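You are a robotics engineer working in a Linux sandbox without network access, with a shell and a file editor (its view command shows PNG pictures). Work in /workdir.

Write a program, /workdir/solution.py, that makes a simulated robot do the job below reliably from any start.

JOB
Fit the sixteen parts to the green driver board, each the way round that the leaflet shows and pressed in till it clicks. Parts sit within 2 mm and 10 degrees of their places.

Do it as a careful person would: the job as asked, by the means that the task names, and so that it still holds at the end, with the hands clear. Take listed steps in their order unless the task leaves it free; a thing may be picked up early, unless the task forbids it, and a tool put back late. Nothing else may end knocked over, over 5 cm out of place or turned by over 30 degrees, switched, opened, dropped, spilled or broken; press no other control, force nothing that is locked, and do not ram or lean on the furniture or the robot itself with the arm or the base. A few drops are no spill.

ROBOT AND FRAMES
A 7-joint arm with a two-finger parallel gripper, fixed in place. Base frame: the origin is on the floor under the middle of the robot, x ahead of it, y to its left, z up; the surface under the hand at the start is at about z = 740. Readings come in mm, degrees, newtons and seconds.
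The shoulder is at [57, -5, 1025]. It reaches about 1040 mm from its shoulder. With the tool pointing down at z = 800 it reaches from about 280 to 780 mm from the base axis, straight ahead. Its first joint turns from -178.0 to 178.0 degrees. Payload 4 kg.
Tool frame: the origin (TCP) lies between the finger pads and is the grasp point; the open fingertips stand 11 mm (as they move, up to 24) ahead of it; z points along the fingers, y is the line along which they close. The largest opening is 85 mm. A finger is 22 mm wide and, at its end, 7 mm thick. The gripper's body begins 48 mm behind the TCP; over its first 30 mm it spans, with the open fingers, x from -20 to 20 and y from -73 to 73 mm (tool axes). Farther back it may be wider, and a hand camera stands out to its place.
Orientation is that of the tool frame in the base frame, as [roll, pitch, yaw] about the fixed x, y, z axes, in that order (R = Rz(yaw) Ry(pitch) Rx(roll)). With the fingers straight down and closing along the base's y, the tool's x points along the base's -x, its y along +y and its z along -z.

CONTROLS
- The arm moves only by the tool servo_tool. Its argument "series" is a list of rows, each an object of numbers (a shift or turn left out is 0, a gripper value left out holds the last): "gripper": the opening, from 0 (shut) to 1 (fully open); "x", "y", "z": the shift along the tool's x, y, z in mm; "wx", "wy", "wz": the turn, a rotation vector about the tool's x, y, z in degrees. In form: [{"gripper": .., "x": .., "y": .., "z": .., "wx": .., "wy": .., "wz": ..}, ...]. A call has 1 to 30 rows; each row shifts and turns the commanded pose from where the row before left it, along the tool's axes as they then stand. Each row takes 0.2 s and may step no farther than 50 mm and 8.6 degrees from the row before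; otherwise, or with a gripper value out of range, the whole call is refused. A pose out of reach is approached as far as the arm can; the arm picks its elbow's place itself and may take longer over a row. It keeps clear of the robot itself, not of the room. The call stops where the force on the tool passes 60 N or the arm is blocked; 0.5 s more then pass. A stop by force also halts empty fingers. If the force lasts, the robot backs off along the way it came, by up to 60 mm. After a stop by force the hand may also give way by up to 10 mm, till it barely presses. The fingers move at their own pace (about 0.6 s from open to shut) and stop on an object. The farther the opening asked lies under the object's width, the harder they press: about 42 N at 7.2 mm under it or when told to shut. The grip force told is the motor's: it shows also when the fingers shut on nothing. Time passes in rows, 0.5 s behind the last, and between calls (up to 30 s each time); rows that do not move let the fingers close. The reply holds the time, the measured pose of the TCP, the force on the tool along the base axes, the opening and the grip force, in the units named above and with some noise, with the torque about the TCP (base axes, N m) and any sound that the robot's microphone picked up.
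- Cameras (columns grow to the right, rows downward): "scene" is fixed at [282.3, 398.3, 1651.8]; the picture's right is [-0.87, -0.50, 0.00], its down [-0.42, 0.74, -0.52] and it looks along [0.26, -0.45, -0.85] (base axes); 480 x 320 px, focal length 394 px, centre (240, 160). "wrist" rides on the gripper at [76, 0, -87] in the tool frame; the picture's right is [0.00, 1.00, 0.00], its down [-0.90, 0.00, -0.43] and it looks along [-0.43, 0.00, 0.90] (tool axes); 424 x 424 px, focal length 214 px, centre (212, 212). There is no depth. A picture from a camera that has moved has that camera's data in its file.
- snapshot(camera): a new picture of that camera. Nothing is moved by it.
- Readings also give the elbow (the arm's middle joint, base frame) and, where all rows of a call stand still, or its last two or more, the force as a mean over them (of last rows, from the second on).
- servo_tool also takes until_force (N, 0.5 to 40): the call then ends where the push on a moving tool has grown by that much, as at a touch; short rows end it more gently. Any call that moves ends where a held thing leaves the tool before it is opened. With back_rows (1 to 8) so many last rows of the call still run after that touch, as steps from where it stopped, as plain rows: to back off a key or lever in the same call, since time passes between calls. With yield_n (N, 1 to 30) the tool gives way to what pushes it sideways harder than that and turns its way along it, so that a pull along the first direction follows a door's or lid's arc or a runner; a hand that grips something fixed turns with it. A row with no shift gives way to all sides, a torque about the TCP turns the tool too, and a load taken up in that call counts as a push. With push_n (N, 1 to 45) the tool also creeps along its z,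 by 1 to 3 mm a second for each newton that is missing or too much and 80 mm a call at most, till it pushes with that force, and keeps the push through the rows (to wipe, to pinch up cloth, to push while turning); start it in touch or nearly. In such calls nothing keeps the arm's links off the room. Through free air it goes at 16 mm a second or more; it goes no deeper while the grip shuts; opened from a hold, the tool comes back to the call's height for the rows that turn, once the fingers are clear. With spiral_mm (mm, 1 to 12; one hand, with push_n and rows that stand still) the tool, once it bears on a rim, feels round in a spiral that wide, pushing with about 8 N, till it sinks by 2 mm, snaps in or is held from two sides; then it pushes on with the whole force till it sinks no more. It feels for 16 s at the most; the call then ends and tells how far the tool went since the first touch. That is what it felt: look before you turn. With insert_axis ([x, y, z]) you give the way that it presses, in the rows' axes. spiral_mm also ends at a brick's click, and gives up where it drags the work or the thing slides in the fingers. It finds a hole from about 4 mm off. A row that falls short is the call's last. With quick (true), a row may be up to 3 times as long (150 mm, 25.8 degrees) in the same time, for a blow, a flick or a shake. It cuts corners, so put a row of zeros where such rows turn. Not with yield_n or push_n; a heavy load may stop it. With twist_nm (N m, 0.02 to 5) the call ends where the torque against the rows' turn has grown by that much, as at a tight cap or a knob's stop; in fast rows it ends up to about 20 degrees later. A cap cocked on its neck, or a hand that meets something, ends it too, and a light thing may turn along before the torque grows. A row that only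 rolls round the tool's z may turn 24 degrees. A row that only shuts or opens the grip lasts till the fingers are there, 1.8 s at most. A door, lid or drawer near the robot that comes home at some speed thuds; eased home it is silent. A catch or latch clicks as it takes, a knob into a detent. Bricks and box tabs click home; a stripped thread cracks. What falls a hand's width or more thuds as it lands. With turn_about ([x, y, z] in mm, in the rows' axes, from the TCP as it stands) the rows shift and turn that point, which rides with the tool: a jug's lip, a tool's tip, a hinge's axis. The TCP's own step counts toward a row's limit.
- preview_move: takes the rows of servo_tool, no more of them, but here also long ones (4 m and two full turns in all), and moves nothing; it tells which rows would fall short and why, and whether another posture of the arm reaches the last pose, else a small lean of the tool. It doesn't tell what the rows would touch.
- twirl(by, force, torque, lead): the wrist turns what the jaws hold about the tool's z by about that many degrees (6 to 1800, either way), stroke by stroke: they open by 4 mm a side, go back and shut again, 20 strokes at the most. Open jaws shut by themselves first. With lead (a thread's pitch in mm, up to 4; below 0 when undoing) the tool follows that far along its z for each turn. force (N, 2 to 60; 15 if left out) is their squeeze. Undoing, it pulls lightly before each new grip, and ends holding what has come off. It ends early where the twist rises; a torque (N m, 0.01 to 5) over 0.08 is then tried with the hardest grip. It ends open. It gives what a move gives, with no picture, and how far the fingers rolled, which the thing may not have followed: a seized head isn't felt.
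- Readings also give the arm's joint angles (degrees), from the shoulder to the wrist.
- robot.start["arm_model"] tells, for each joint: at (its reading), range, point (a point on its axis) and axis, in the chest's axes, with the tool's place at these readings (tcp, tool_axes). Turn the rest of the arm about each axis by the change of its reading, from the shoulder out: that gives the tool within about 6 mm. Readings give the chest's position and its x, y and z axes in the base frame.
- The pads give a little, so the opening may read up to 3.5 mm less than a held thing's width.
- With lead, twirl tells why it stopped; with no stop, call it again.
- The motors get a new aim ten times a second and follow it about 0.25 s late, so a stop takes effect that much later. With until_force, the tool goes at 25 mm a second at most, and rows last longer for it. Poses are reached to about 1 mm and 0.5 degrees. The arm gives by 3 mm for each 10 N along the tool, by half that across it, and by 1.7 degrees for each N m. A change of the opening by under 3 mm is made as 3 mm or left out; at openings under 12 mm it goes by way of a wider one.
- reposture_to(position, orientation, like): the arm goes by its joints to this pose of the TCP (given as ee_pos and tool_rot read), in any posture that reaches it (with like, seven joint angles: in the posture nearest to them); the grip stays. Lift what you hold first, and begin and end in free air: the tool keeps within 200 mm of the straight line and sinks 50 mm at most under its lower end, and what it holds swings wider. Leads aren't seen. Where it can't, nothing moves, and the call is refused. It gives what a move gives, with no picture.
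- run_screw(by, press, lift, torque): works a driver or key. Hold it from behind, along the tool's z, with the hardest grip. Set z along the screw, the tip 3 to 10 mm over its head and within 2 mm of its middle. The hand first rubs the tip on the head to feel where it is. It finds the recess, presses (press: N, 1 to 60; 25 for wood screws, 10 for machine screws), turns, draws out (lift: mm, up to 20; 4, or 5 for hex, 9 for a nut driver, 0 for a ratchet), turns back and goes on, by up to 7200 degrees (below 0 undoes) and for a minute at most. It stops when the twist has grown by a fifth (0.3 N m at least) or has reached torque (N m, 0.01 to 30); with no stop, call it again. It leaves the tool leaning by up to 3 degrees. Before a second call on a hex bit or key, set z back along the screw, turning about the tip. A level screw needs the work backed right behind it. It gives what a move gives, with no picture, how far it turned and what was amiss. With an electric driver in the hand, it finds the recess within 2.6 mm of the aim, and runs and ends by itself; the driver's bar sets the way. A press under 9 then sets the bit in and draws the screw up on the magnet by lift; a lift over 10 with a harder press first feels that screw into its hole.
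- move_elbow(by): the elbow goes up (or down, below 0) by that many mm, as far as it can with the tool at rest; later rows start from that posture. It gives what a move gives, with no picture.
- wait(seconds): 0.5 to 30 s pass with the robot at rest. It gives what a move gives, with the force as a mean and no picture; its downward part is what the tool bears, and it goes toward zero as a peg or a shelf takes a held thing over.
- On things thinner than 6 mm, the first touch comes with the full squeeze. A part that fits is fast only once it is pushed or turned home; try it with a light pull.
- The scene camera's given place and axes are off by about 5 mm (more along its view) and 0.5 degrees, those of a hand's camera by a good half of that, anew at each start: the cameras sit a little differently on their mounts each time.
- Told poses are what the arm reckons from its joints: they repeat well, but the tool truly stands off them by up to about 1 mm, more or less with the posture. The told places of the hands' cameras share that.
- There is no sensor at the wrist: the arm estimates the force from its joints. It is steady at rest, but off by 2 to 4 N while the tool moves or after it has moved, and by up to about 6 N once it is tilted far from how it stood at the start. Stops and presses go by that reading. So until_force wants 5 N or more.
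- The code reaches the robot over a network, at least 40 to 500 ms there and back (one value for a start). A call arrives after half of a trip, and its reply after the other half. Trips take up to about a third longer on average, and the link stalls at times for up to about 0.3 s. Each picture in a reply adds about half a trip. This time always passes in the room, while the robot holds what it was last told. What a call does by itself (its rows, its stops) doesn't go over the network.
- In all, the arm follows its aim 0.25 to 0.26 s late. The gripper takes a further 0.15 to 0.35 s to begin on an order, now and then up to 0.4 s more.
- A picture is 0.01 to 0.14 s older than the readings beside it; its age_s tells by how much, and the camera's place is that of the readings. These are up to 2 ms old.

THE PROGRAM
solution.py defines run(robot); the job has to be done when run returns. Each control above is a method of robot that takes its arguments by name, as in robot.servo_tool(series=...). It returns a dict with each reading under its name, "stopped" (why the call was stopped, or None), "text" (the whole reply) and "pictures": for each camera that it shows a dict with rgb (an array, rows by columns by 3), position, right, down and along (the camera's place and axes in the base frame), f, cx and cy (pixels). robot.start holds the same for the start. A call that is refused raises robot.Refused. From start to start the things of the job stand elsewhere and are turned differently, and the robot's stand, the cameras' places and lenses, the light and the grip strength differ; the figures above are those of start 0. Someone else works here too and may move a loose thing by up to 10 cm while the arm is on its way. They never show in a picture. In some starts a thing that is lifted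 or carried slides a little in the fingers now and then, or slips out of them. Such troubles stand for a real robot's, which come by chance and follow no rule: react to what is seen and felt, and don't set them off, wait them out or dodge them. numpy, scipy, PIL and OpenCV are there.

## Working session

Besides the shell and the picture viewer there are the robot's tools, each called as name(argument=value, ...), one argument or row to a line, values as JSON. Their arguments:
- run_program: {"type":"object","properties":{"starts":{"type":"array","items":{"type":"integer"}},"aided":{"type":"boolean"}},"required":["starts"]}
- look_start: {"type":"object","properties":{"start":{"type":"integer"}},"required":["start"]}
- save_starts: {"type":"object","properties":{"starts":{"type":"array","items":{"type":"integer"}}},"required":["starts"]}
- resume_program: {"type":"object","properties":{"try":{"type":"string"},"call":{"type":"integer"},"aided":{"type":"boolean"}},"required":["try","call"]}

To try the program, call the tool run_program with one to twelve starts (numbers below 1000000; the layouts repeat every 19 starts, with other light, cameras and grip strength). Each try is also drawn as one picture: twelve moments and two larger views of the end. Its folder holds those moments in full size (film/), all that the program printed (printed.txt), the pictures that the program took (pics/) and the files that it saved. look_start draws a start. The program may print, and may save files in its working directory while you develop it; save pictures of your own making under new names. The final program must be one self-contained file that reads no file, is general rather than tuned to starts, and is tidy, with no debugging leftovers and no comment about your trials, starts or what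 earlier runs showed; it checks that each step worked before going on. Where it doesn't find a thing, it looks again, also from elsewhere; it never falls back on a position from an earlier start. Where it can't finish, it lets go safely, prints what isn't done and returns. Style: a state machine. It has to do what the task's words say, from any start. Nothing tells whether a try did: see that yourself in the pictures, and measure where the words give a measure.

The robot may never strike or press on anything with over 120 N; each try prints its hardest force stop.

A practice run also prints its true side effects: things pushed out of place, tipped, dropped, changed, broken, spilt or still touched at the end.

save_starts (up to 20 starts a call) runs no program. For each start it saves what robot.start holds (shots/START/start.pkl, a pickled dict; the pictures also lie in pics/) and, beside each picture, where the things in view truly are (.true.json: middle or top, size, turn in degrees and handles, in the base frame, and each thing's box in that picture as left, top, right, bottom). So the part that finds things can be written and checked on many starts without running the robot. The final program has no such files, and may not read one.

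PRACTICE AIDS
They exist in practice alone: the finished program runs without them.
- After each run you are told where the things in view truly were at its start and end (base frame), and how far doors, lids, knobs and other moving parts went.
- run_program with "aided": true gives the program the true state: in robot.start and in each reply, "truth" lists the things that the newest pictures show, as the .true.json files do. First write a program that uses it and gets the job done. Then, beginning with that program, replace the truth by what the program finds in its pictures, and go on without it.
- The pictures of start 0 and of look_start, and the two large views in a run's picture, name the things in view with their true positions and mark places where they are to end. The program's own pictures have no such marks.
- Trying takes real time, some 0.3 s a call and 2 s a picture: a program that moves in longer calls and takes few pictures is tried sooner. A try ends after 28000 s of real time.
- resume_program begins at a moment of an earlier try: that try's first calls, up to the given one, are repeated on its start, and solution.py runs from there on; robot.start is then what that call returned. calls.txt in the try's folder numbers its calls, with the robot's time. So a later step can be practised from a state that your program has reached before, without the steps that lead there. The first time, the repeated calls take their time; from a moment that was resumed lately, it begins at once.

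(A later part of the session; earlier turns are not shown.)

View /workdir/pics/a.png

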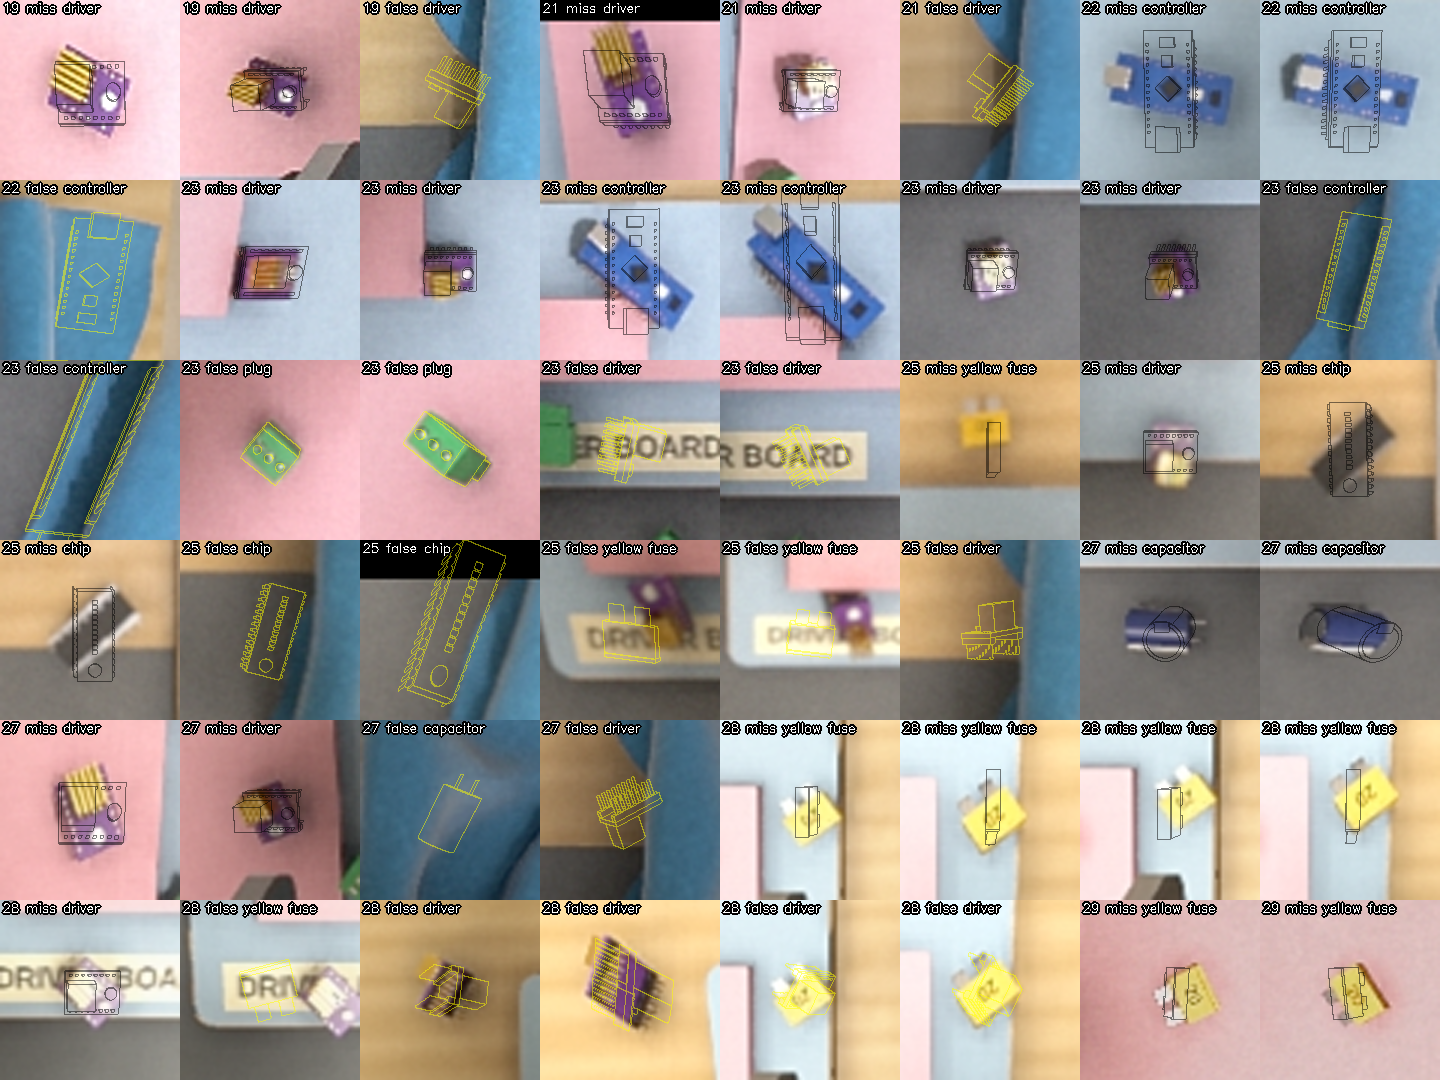

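```bash
cd /workdir && wc -l src/*.py dev/*.py && cat src/a_head.py src/b_shape.py
```

```text
IK posture() in src/g_arm.py matches robot to 2deg; reposture_to(like=) works (20deg/s, settles). Servo line lags ~2-3mm at reply when arm is stretched. Keep prints SHORT in runs (tool output echoes them); write logs to files. ~3 min real per 75 pictures.
Tray 700x300 with 2 pink pads fixed; glare can whiten parts. Dataset runs (dev/e5.py, load(dir) in dev/lib.py): runs/007_*, 008_*, 009_*.
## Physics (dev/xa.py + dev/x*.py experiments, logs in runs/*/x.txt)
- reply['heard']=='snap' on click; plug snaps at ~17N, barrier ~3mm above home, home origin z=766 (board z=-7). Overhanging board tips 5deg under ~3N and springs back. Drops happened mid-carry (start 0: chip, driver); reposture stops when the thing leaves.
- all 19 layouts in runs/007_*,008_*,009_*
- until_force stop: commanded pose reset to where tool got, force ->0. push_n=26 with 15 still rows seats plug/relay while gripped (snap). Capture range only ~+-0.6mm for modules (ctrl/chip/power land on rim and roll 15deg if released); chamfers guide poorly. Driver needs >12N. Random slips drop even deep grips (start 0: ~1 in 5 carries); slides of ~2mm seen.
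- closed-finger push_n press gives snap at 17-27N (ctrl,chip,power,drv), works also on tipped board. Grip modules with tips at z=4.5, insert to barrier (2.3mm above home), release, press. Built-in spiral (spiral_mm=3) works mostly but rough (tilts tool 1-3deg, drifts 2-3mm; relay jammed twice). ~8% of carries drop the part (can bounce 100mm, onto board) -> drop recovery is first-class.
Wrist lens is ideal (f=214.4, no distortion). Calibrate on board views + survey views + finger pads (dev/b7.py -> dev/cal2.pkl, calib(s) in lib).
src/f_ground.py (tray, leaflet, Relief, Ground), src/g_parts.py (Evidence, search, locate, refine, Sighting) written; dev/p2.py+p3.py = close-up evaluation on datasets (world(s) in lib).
    80 src/a_head.py
   129 src/b_shape.py
    85 src/c_things.py
   182 src/d_fit.py
   134 src/e_board.py
   116 src/f_ground.py
   277 src/g_parts.py
    52 src/h_arm.py
    12 dev/b1.py
    12 dev/b2.py
     9 dev/b3.py
    26 dev/b4.py
    21 dev/b5.py
    20 dev/b6.py
    12 dev/b7.py
     5 dev/b8.py
    24 dev/b9.py
    51 dev/base.py
    38 dev/dims.py
    15 dev/e1.py
    28 dev/e2.py
    47 dev/e3.py
    29 dev/e4.py
    69 dev/e5.py
    29 dev/fit0.py
    20 dev/fit1.py
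    14 dev/fit2.py
    18 dev/g1.py
    15 dev/g2.py
    61 dev/lib.py
    55 dev/models.py
     7 dev/p1.py
    11 dev/p10.py
    14 dev/p2.py
    13 dev/p3.py
    24 dev/p4.py
    13 dev/p5.py
    19 dev/p6.py
    23 dev/p7.py
    38 dev/p8.py
    19 dev/p9.py
    15 dev/s1.py
     7 dev/s2.py
   450 dev/solution_collect.py
    14 dev/t1.py
    15 dev/t2.py
    17 dev/t3.py
    49 dev/t4.py
    26 dev/t5.py
    20 dev/t6.py
    15 dev/t7.py
     5 dev/t8.py
     7 dev/v1.py
     6 dev/v2.py
    24 dev/x1.py
    32 dev/x2.py
    32 dev/x3.py
    38 dev/xa.py
  2638 total
import functools
import itertools
import math

import cv2
import numpy as np
from scipy import ndimage, optimize, spatial
from scipy.spatial.transform import Rotation

cv2.setNumThreads(1)


# --------------------------------------------------------------------------- geometry

X, Y, Z = np.eye(3)


def turn(vector):
    """Rotation matrix of a rotation vector in degrees."""
    return cv2.Rodrigues(np.radians(np.asarray(vector, float)))[0]


def turn_of(matrix):
    """Rotation vector, in degrees, of a rotation matrix."""
    return Rotation.from_matrix(matrix).as_rotvec(degrees=True)


def unit(vector):
    return vector / np.linalg.norm(vector)


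def angle_between(a, b):
    return math.degrees(math.acos(np.clip(unit(a) @ unit(b), -1, 1)))


def swing(a, b):
    """The shortest rotation that takes direction a to direction b."""
    axis = np.cross(a, b)
    if np.linalg.norm(axis) < 1e-6:
        axis = np.cross(a, X if abs(unit(a)[0]) < 0.9 else Y)
    return turn(unit(axis) * angle_between(a, b))


def skew(v):
    return np.array([[0, -v[2], v[1]], [v[2], 0, -v[0]], [-v[1], v[0], 0]])


class Pose:
    """A rigid frame: axes as the columns of R, origin t in mm."""

    def __init__(self, R=None, t=(0, 0, 0)):
        self.R = np.eye(3) if R is None else np.asarray(R, float)
        self.t = np.asarray(t, float)

    def __matmul__(self, other):
        if isinstance(other, Pose):
            return Pose(self.R @ other.R, self.R @ other.t + self.t)
        return np.asarray(other, float) @ self.R.T + self.t

    def inv(self):
        return Pose(self.R.T, -self.R.T @ self.t)

    def shifted(self, shift):
        return Pose(self.R, self.t + shift)

    def nudged(self, twist):
        """Shifted by twist[:3] and turned about its own origin by twist[3:] (radians, outer axes)."""
        return Pose(turn(np.degrees(twist[3:])) @ self.R, self.t + twist[:3])

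    def angle_to(self, other):
        return math.degrees(math.acos(np.clip((np.sum(self.R * other.R) - 1) / 2, -1, 1)))


CORNERS = np.array(list(itertools.product((0, 1), repeat=3)), bool)


def corners(lo, hi):
    return np.where(CORNERS, np.asarray(hi, float)[..., None, :], np.asarray(lo, float)[..., None, :])


# --------------------------------------------------------------------------- shapes

COLOURS = {
    "black": (39, 36, 34), "grey": (80, 76, 73), "metal": (145, 134, 124), "white": (190, 181, 170),
    "gold": (118, 84, 34), "yellow": (187, 142, 34), "orange": (170, 87, 32), "red": (162, 47, 40),
    "maroon": (105, 33, 28), "purple": (72, 39, 76), "navy": (49, 50, 77), "blue": (47, 66, 116), "green": (56, 107, 58),
}
MATERIALS = list(COLOURS)
FACES = 12
NORMALS = np.array([-X, X, -Y, Y, -Z, Z])
SECTORS = np.radians((np.arange(FACES - 2) + 0.5) * 360 / (FACES - 2) - 180)
ROUND_NORMALS = np.vstack([-Z, Z, np.c_[np.cos(SECTORS), np.sin(SECTORS), 0 * SECTORS]])


class Solid:
    """A box, an upright cylinder ("round"), a box turned by 45 degrees ("diamond") or a row of pins."""

    def __init__(self, material, x, y, z, form="box", pins=None):
        spans = [(-s, s) if np.isscalar(s) else s for s in (x, y, z)]
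        self.lo, self.hi = np.sort(np.array(spans, float)).T
        self.material, self.form, self.pins = material, form, pins

    def shifted(self, shift):
        return Solid(self.material, *zip(self.lo + shift, self.hi + shift), self.form, self.pins)

    def tips(self):
        """The corners, or for a round solid points on its two rims."""
        if self.form == "box":
            return corners(self.lo, self.hi)
        bearings = np.radians(np.arange(0, 360, 22.5 if self.form == "round" else 90))
        ring = np.array([(math.cos(b), math.sin(b), z) for b in bearings for z in (-1, 1)])
        return (self.lo + self.hi + ring * (self.hi - self.lo)) / 2

    def hit(self, origin, rays, inverse):
        """Ray lengths to this solid (inf for a miss) and the faces that the rays meet."""
        middle, half = (self.lo + self.hi) / 2, (self.hi - self.lo) / 2
        o = (origin - middle).astype("f4")
        half = half.astype("f4")
        if self.form == "diamond":
            eighth = turn(45 * Z).astype("f4")
            o, half = eighth @ o, half * np.float32([0.7071, 0.7071, 1])
            inverse = 1 / (np.tensordot(eighth, rays, 1) + 1e-9)
        base = inverse * -o[:, None, None]
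        spread = np.abs(inverse) * half[:, None, None]
        near, far = base - spread, base + spread
        if self.form == "round":
            a = rays[0] ** 2 + rays[1] ** 2 + 1e-9
            b = (o[0] * rays[0] + o[1] * rays[1]) / a
            root = b * b - (o[0] ** 2 + o[1] ** 2 - half[0] ** 2) / a
            chord = np.sqrt(np.maximum(root, 0))
            length = np.maximum(-b - chord, near[2])
            inside = (root > 0) & (length < np.minimum(chord - b, far[2]))
            bearing = np.arctan2(o[1] + length * rays[1], o[0] + length * rays[0])
            sector = np.minimum((bearing / np.pi + 1) / 2 * (FACES - 2), FACES - 3).astype("i2")
            face = np.where(length == near[2], rays[2] < 0, 2 + sector)
        else:
            length = np.maximum(np.maximum(near[0], near[1]), near[2])
            leave = np.minimum(np.minimum(far[0], far[1]), far[2])
            inside = length < leave
            face = np.where(length == near[2], 4 + int(o[2] > 0), np.where(length == near[1], 2 + int(o[1] > 0), int(o[0] > 0)))
            if self.pins:
                count, width = self.pins
                axis = int(half[1] > half[0])
                pitch = (2 * half[axis] - width) / (count - 1)
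                a, b = ((o[axis] + half[axis] + t * rays[axis]) / pitch for t in (length, leave))
                inside &= np.floor(np.maximum(a, b)) > np.minimum(a, b) - width / pitch
        return np.where(inside & (length > 0), length, np.inf), face


class Shape:
    """A rigid set of solids that can be drawn as a camera sees it."""

    def __init__(self, solids):
        self.solids = solids
        self.corners = corners([s.lo for s in solids], [s.hi for s in solids])
        self.lo, self.hi = self.corners.min((0, 1)), self.corners.max((0, 1))
        self.middle = (self.lo + self.hi) / 2
        self.radius = np.linalg.norm(self.hi - self.lo) / 2
        self.material = np.repeat([MATERIALS.index(s.material) for s in solids], FACES)
        self.normals = np.vstack([ROUND_NORMALS if s.form == "round" else np.tile(NORMALS, (2, 1)) for s in solids])

    def hull(self):
        return spatial.ConvexHull(np.vstack([s.tips() for s in self.solids]))

    def tips(self):
        return self.hull.points[self.hull.vertices]

    def window(self, view, pose, margin):
        """The pixel window (left, top, right, bottom) round the shape, or None if it is out of sight."""
        uv, depth = view.project(pose @ self.corners.reshape(-1, 3))
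        if depth.min() < 20:
            return None
        lo = np.maximum(np.floor(uv.min(0) - margin), 0).astype(int)
        hi = np.minimum(np.ceil(uv.max(0) + margin), view.size).astype(int)
        return (*lo, *hi) if (hi - lo).min() > 2 * margin else None

    def may_cover(self, view, pose, window):
        uv, depth = view.project(pose @ corners(self.lo, self.hi))
        return depth.max() > 10 and (uv.min(0) < window[2:]).all() and (uv.max(0) > window[:2]).all()

    def draw(self, view, pose, window, fine=1):
        """Face numbers (-1 for none) and depths in a window, with fine x fine rays to a pixel."""
        left, top, right, bottom = window
        row, column = np.ogrid[:(bottom - top) * fine, :(right - left) * fine]
        u = left + (column + (row % fine + 0.5) / fine) / fine
        v = top + (row + 1 - (column % fine + 0.5) / fine) / fine
        camera = pose.inv() @ view.camera
        x, y = ((u - view.centre[0]) / view.f).astype("f4"), ((v - view.centre[1]) / view.f).astype("f4")
        axes = camera.R.astype("f4")[:, :, None, None]
        rays = axes[:, 0] * x + axes[:, 1] * y + axes[:, 2]
        inverse = 1 / (rays + np.float32(1e-9))
        label, depth = np.full(x.shape, -1, "i4"), np.full(x.shape, np.inf, "f4")
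        uv, ahead = view.project(pose @ self.corners)
        uv[ahead.min(1) < 10, :2] = (left, top), (right, bottom)
        uv = np.clip(uv, -1e5, 1e5)
        first = np.maximum((uv.min(1) - (left, top)) * fine - 1, 0).astype(int)
        last = np.minimum((uv.max(1) - (left, top)) * fine + 2, x.shape[::-1]).astype(int)
        for number, (solid, a, b) in enumerate(zip(self.solids, first, last)):
            if b[0] > a[0] and b[1] > a[1]:
                part = np.s_[..., a[1]:b[1], a[0]:b[0]]
                length, face = solid.hit(camera.t, rays[part], inverse[part])
                nearer = length < depth[part]
                np.copyto(depth[part], length, where=nearer)
                np.copyto(label[part], face + number * FACES, where=nearer)
        return label, depth
```

```bash
cd /workdir && cat src/c_things.py src/d_fit.py
```

```text
# --------------------------------------------------------------------------- the parts and the board
#
# A part's origin lies at its pin tips, and its axes are those of the board when it is fitted as the leaflet shows.
# The board's x runs to the right and its y up in the leaflet's view from above; z = 0 is the top of the sockets.

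def pair(make):
    return [solid for side in (1, -1) for solid in make(side)]


def header(length, row, reach, count):
    """The two pin rows under a module, along x."""
    return pair(lambda s: [Solid("black", length, (s * row - 1.27, s * row + 1.27), (6, 8.5)),
                           Solid("gold", reach, (s * row - 0.35, s * row + 0.35), (0, 10.6), pins=(count, 0.8))])


def fuse(colour):
    return [Solid(colour, 9.4, 1.75, (6.1, 17.6)), Solid(colour, 9.4, 2.4, (17.6, 19)),
            Solid("metal", 7.3, 0.35, (0, 6.1), pins=(2, 5.2))]


SHAPES = {kind: Shape(solids) for kind, solids in {
    "controller": [Solid("blue", 21.7, 9, (8.4, 10.1)), *header(18.65, 7.6, 16.7, 14),
                   Solid("metal", (-23.8, -14.4), 4, (10.1, 13.8)), Solid("black", 4.75, 4.75, (10.1, 11.2), "diamond"),
                   Solid("white", (8, 12.1), 1.85, (10.1, 12.1)), Solid("black", (15.15, 18.85), 2.75, (10.1, 11.3))],
    "chip": [Solid("black", 17.8, 6.9, (6, 10.2)), Solid("white", (-16.1, -10.9), 2.6, (9.8, 10.6), "round"),
             Solid("metal", (-7.2, 14.2), 1.1, (9.8, 10.5), pins=(11, 1.3)),
             *pair(lambda s: [Solid("metal", 16.7, (s * 7.7, s * 8.1), (0, 6), pins=(14, 0.9)),
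                              Solid("metal", 17.1, (s * 6.9, s * 8.1), (5.4, 8.6), pins=(14, 1.4))])],
    "capacitor": [Solid("navy", 7.8, 7.8, (6, 29.6), "round"), Solid("metal", 6.4, 6.4, (28, 29.8), "round"),
                  Solid("white", (-4.8, 8.1), 6.45, (6.1, 29.55), "round"), Solid("white", (3.8, 7.5), 2.8, (28, 29.9)),
                  Solid("metal", 4.1, 0.45, (0, 6), pins=(2, 0.7))],
    "power module": [Solid("maroon", 21.15, 10.15, (8.5, 10.35)), *header(18.65, 8.8, 16.8, 14),
                     Solid("metal", (-20.05, -12.05), 4, (10.35, 20), "round"), Solid("black", (-10.5, -1.3), 4.4, (10.35, 14.2)),
                     Solid("black", (1, 13.05), 5.8, (10.35, 17)), Solid("blue", (14.8, 19.6), 4.65, (10.35, 20.1))],
    "driver": [Solid("purple", 7.55, 10.05, (8.45, 10.25)), Solid("gold", 4.7, (-0.45, 9.35), (10.25, 20.6)),
               Solid("white", 2.1, (-8.8, -4.6), (10.25, 12.1), "round"),
               *pair(lambda s: [Solid("black", (s * 5.1, s * 7.55), 9.9, (6, 8.45)),
                                Solid("gold", (s * 5.9, s * 6.65), 8.3, (0, 10.6), pins=(8, 0.9))])],
    "plug": [Solid("green", 7.8, (-7.35, 5.3), (6.1, 19.7)), Solid("green", 6.8, 3.8, (0, 6.1)),
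             Solid("black", 6.8, (-7.6, -7.3), (9, 15.9), pins=(3, 3.6)),
             *[Solid("metal", (x - 1.5, x + 1.5), (-3, 0), (18.7, 20.1), "round") for x in (-5, 0, 5)]],
    "relay": [Solid("orange", 14.2, 6.25, (9.2, 31.7)), Solid("black", 14.2, 6.25, (6.2, 9.2)),
              *pair(lambda s: [Solid("metal", 11, (s * 3.65, s * 4.15), (0, 6.2), pins=(4, 2.6))])],
    "yellow fuse": fuse("yellow"),
    "red fuse": fuse("red"),
}.items()}


def twins(kind):
    """The turns of a part after which it looks and fits the same."""
    return [np.eye(3), turn(180 * Z)] if kind in ("relay", "yellow fuse", "red fuse") else [np.eye(3)]


def socket_shape(colour, x, y, bar=0.0):
    """An open box of these half sizes, with a bar between its two grooves."""
    solids = [Solid("gold", x - 2.4, y - 2.4, (-6.9, -6.4))]
    for outer, inner, top in ((0, 1.25, 0), (1.25, 2.4, -0.6)):
        solids += pair(lambda s: [Solid(colour, x - outer, (s * (y - outer), s * (y - inner)), (-6.9, top)),
                                  Solid(colour, (s * (x - outer), s * (x - inner)), y - inner, (-6.9, top))])
    if bar:
        solids.append(Solid(colour, *((x - 2.4, bar) if x > y else (bar, y - 2.4)), (-6.9, 0)))
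    return Shape(solids)


class Socket:
    """A place on the board for one kind of part."""

    def __init__(self, kind, x, y, shape):
        self.kind, self.shape = kind, shape
        self.mouth, self.home = Pose(t=(x, y, 0)), Pose(t=(x, y, -6))


BOARD_SHAPE = Shape([Solid("grey", (-124, 126), 80, (-24, -13)), Solid("green", (-107, 109), 70, (-13, -7))])
COLUMNS = (-89, -49, -9, 31)
SOCKETS = [
    Socket("controller", -81, 44, socket_shape("black", 21.75, 11.05, 5.65)),
    Socket("chip", -25, 44, socket_shape("black", 20.4, 11.1, 5.65)),
    Socket("capacitor", 85, 46, socket_shape("black", 7, 3.5)),
    Socket("power module", 33, 44, socket_shape("black", 21.8, 12.45, 6.95)),
    *[Socket("driver", x, -10, socket_shape("black", 9.9, 12.95, 4.45)) for x in COLUMNS],
    *[Socket("plug", x, -54, socket_shape("green", 9.85, 6.8)) for x in COLUMNS],
    Socket("yellow fuse", 95, 14, socket_shape("yellow", 10.2, 3.7)),
    Socket("red fuse", 67, 14, socket_shape("red", 10.2, 3.7)),
    *[Socket("relay", 81, y, socket_shape("black", 13.75, 7.3, 1.95)) for y in (-18, -54)],
]
# --------------------------------------------------------------------------- pictures and pose fitting

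CAMERA_IN_TOOL = Pose(np.array([[0, 1, 0], [-0.9026, 0, -0.4305], [-0.4305, 0, 0.9026]]).T, (76, 0, -87))
PALETTE = np.array(list(COLOURS.values()), "f4")


def pad_tip(gap):
    """How far the fingertips stand ahead of the TCP at this opening."""
    return 24.0 - 57.2 + math.sqrt(57.2 ** 2 - (gap / 2 - 5.5) ** 2)


def pad_shape(gap):
    """The two finger pads in the tool frame, as they show in pictures."""
    g, x, z = gap / 2, (-10.95, 9.55), (pad_tip(gap) - 36.4, pad_tip(gap) - 0.4)
    return Shape(pair(lambda s: [Solid("black", x, (s * g, s * (g + 2.25)), z), Solid("grey", x, (s * (g + 2.25), s * (g + 7.8)), z)]))


def link_shape(gap):
    """The links behind the pads and the palm, as far as the wrist camera can see them."""
    g, tip = gap / 2, pad_tip(gap)
    return Shape([Solid("black", 20, 40, (-70, -46)),
                  *pair(lambda s: [Solid("black", 8, (s * (g + 7.6), s * (g + 15)), (tip - 45, tip - 7)),
                                   Solid("black", 20, (s * (g + 2), s * (g + 30)), (tip - 55, tip - 36)),
                                   Solid("black", 20, (s * g / 2, s * 75), (-70, tip - 46))])])


@functools.lru_cache(64)
def finger_depths(gap, mount, f, size):
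    """The depth of the gripper in each pixel of a wrist picture."""
    lens = Lens(CAMERA_IN_TOOL @ mount, f, size)
    return np.minimum(*(shape(gap).draw(lens, Pose(), (0, 0, *size))[1] for shape in (pad_shape, link_shape)))


class Lens:
    """A pinhole camera."""

    def __init__(self, camera, f, size):
        self.camera, self.f, self.size, self.centre = camera, f, size, np.array(size) / 2

    def project(self, points):
        q = (points - self.camera.t) @ self.camera.R
        return q[..., :2] / np.maximum(q[..., 2:], 1e-3) * self.f + self.centre, q[..., 2]

    def rays(self, uv):
        """Directions, of depth 1, through these pixel positions."""
        xy = (np.asarray(uv, float) - self.centre) / self.f
        return xy @ self.camera.R[:, :2].T + self.camera.R[:, 2]

    def on_level(self, uv, z):
        rays = self.rays(uv)
        return self.camera.t + rays * (z - self.camera.t[2]) / rays[..., 2:]


class View(Lens):
    """A wrist picture; mount is the camera's true pose in its told frame."""

    def __init__(self, picture, gap, mount=Pose()):
        u, _, vt = np.linalg.svd(np.c_[picture["right"], picture["down"], picture["along"]])
        self.told, self.rgb = Pose(u @ vt, picture["position"]), np.asarray(picture["rgb"])
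        super().__init__(self.told, picture["f"], self.rgb.shape[1::-1])
        self.centre = np.array([picture["cx"], picture["cy"]])
        self.tool, self.gap = self.told @ CAMERA_IN_TOOL.inv(), gap
        self.remount(mount)

    def remount(self, mount):
        self.mount, self.camera = mount, self.told @ mount
        self.fingers = finger_depths(round(self.gap), mount, self.f, self.size)

    def nearest(self, bodies, window, fingers=True):
        """The depth, in a window, of the nearest of the fingers and these shapes at their poses."""
        depth = self.fingers[window[1]:window[3], window[0]:window[2]] + (0 if fingers else np.inf)
        for shape, pose in bodies:
            if shape.may_cover(self, pose, window):
                depth = np.minimum(depth, shape.draw(self, pose, window)[1])
        return depth


def blur(image, sigma):
    return cv2.GaussianBlur(image, (0, 0), sigma, borderType=cv2.BORDER_REPLICATE).reshape(image.shape)


def grow(mask, pixels):
    disc = cv2.getStructuringElement(cv2.MORPH_ELLIPSE, (2 * pixels + 1,) * 2)
    return cv2.dilate(mask.astype("u1"), disc) > 0


class Patch:
    """A shape drawn over its part of a picture, with the colours of faces and backdrop fitted to the picture."""

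    LENS_BLUR = 0.45

    def __init__(self, view, shape, pose, window, others=(), soft=0.7, fine=2, stiffness=1.0, fingers=True):
        left, top, right, bottom = self.window = window
        self.view, self.shape, self.pose, self.fine = view, shape, pose, fine
        self.sigma = math.hypot(soft, self.LENS_BLUR)
        crop = np.s_[top:bottom, left:right]
        raw = view.rgb[crop].astype("f4")
        self.seen = blur(raw, soft)
        reach = int(round(1 + 1.5 * soft))

        label, depth = shape.draw(view, pose, window, fine)
        self.faces = np.unique(label[label >= 0])
        self.shares = self.spread(label)
        self.cover = self.shares.sum(2)
        depth = depth.reshape(bottom - top, fine, right - left, fine).min((1, 3))
        body = np.isfinite(depth)
        self.depth = np.where(body, depth, cv2.erode(depth, np.ones((2 * reach + 3,) * 2, "u1")))

        other = view.nearest(others, window, fingers)
        hidden = grow(other < np.where(body, depth - 0.5, self.depth + 12), reach - 1)
        self.used = grow(body, reach) & ~hidden & np.isfinite(self.depth)
        self.shown = float(self.cover[~hidden].sum())
        if self.shown < 12:
            return

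        outside = (~grow(body, reach - 1) & ~hidden).astype("f4")[..., None]
        sums = np.dstack([raw * outside, outside])
        sums = blur(sums, 1.3 * soft + 0.3) + 0.01 * blur(sums, 3 * soft + 1) + 1e-5 * sums.mean((0, 1))
        self.backdrop = sums[..., :3] / (sums[..., 3:] + 1e-12)

        shares = self.shares[self.used]
        target = (self.seen - (1 - self.cover[..., None]) * self.backdrop)[self.used]
        nominal = PALETTE[shape.material[self.faces]]
        nominal = nominal * (0.85 + 0.15 * (shape.normals[self.faces] @ pose.R[2]))[:, None].astype("f4")
        guess = shares @ nominal
        nominal *= np.clip((guess * target).sum() / ((guess * guess).sum() + 1e-6), 0.6, 2)
        self.solver = np.linalg.inv(shares.T @ shares + stiffness * np.eye(len(nominal), dtype="f4"))
        self.colours = self.solver @ (shares.T @ target + stiffness * nominal)
        self.error = target - shares @ self.colours
        self.weight = 1 / (1 + (self.error ** 2).sum(1) / 30 ** 2)
        self.misfit = -float(np.log(self.weight).mean())

    def spread(self, label):
        """The share that each visible face has in each pixel, blurred like the picture."""
        rows, columns = np.nonzero(label >= 0)
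        height, width, count = label.shape[0] // self.fine, label.shape[1] // self.fine, max(len(self.faces), 1)
        face = np.minimum(np.searchsorted(self.faces, label[rows, columns]), count - 1)
        index = (rows // self.fine * width + columns // self.fine) * count + face
        shares = np.bincount(index, minlength=height * width * count).astype("f4") / self.fine ** 2
        return blur(shares.reshape(height, width, count), self.sigma)

    def slopes(self):
        """How the drawn pixels change with a twist of the pose: an array of pixels x colours x 6."""
        painted = self.shares @ self.colours
        rows, columns = np.nonzero(self.used)
        gradient = []
        for dx, dy in ((1, 0), (0, 1)):
            of_paint, of_cover = (cv2.Sobel(a, cv2.CV_32F, dx, dy, ksize=1, scale=0.5)[rows, columns] for a in (painted, self.cover))
            gradient.append(of_paint - of_cover[:, None] * self.backdrop[rows, columns])
        view, depth = self.view, self.depth[rows, columns][:, None]
        uv = np.c_[columns + self.window[0], rows + self.window[1]] + 0.5
        xy = (uv - view.centre) / view.f
        arm = view.camera.t + view.rays(uv) * depth - self.pose.t
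        slopes = 0
        for axis in (0, 1):
            shift = (view.camera.R[:, axis] - xy[:, axis:axis + 1] * view.camera.R[:, 2]) * view.f / depth
            slopes = slopes - gradient[axis][:, :, None] * np.hstack([shift, np.cross(arm, shift)])[:, None, :]
        return slopes

    def equations(self):
        """Normal equations of the twist, scaled so that their inverse is roughly a covariance."""
        slopes, shares = self.slopes().reshape(-1, 18), self.shares[self.used]
        slopes = slopes - shares @ (self.solver @ (shares.T @ slopes))
        weighted = (slopes * (self.weight / 30 ** 2)[:, None]).reshape(-1, 6)
        return weighted.T @ slopes.reshape(-1, 6), weighted.T @ self.error.ravel()


def patch_of(view, shape, pose, others=(), soft=0.7, **options):
    window = shape.window(view, pose, int(4 + 3 * soft))
    if window is None:
        return None
    patch = Patch(view, shape, pose, window, others, soft, **options)
    return patch if patch.shown >= 12 else None


def lever(origin, point):
    """Turns a twist about origin into the same twist about point."""
    matrix = np.eye(6)
    matrix[:3, 3:] = -skew(point - origin)
    return matrix
```

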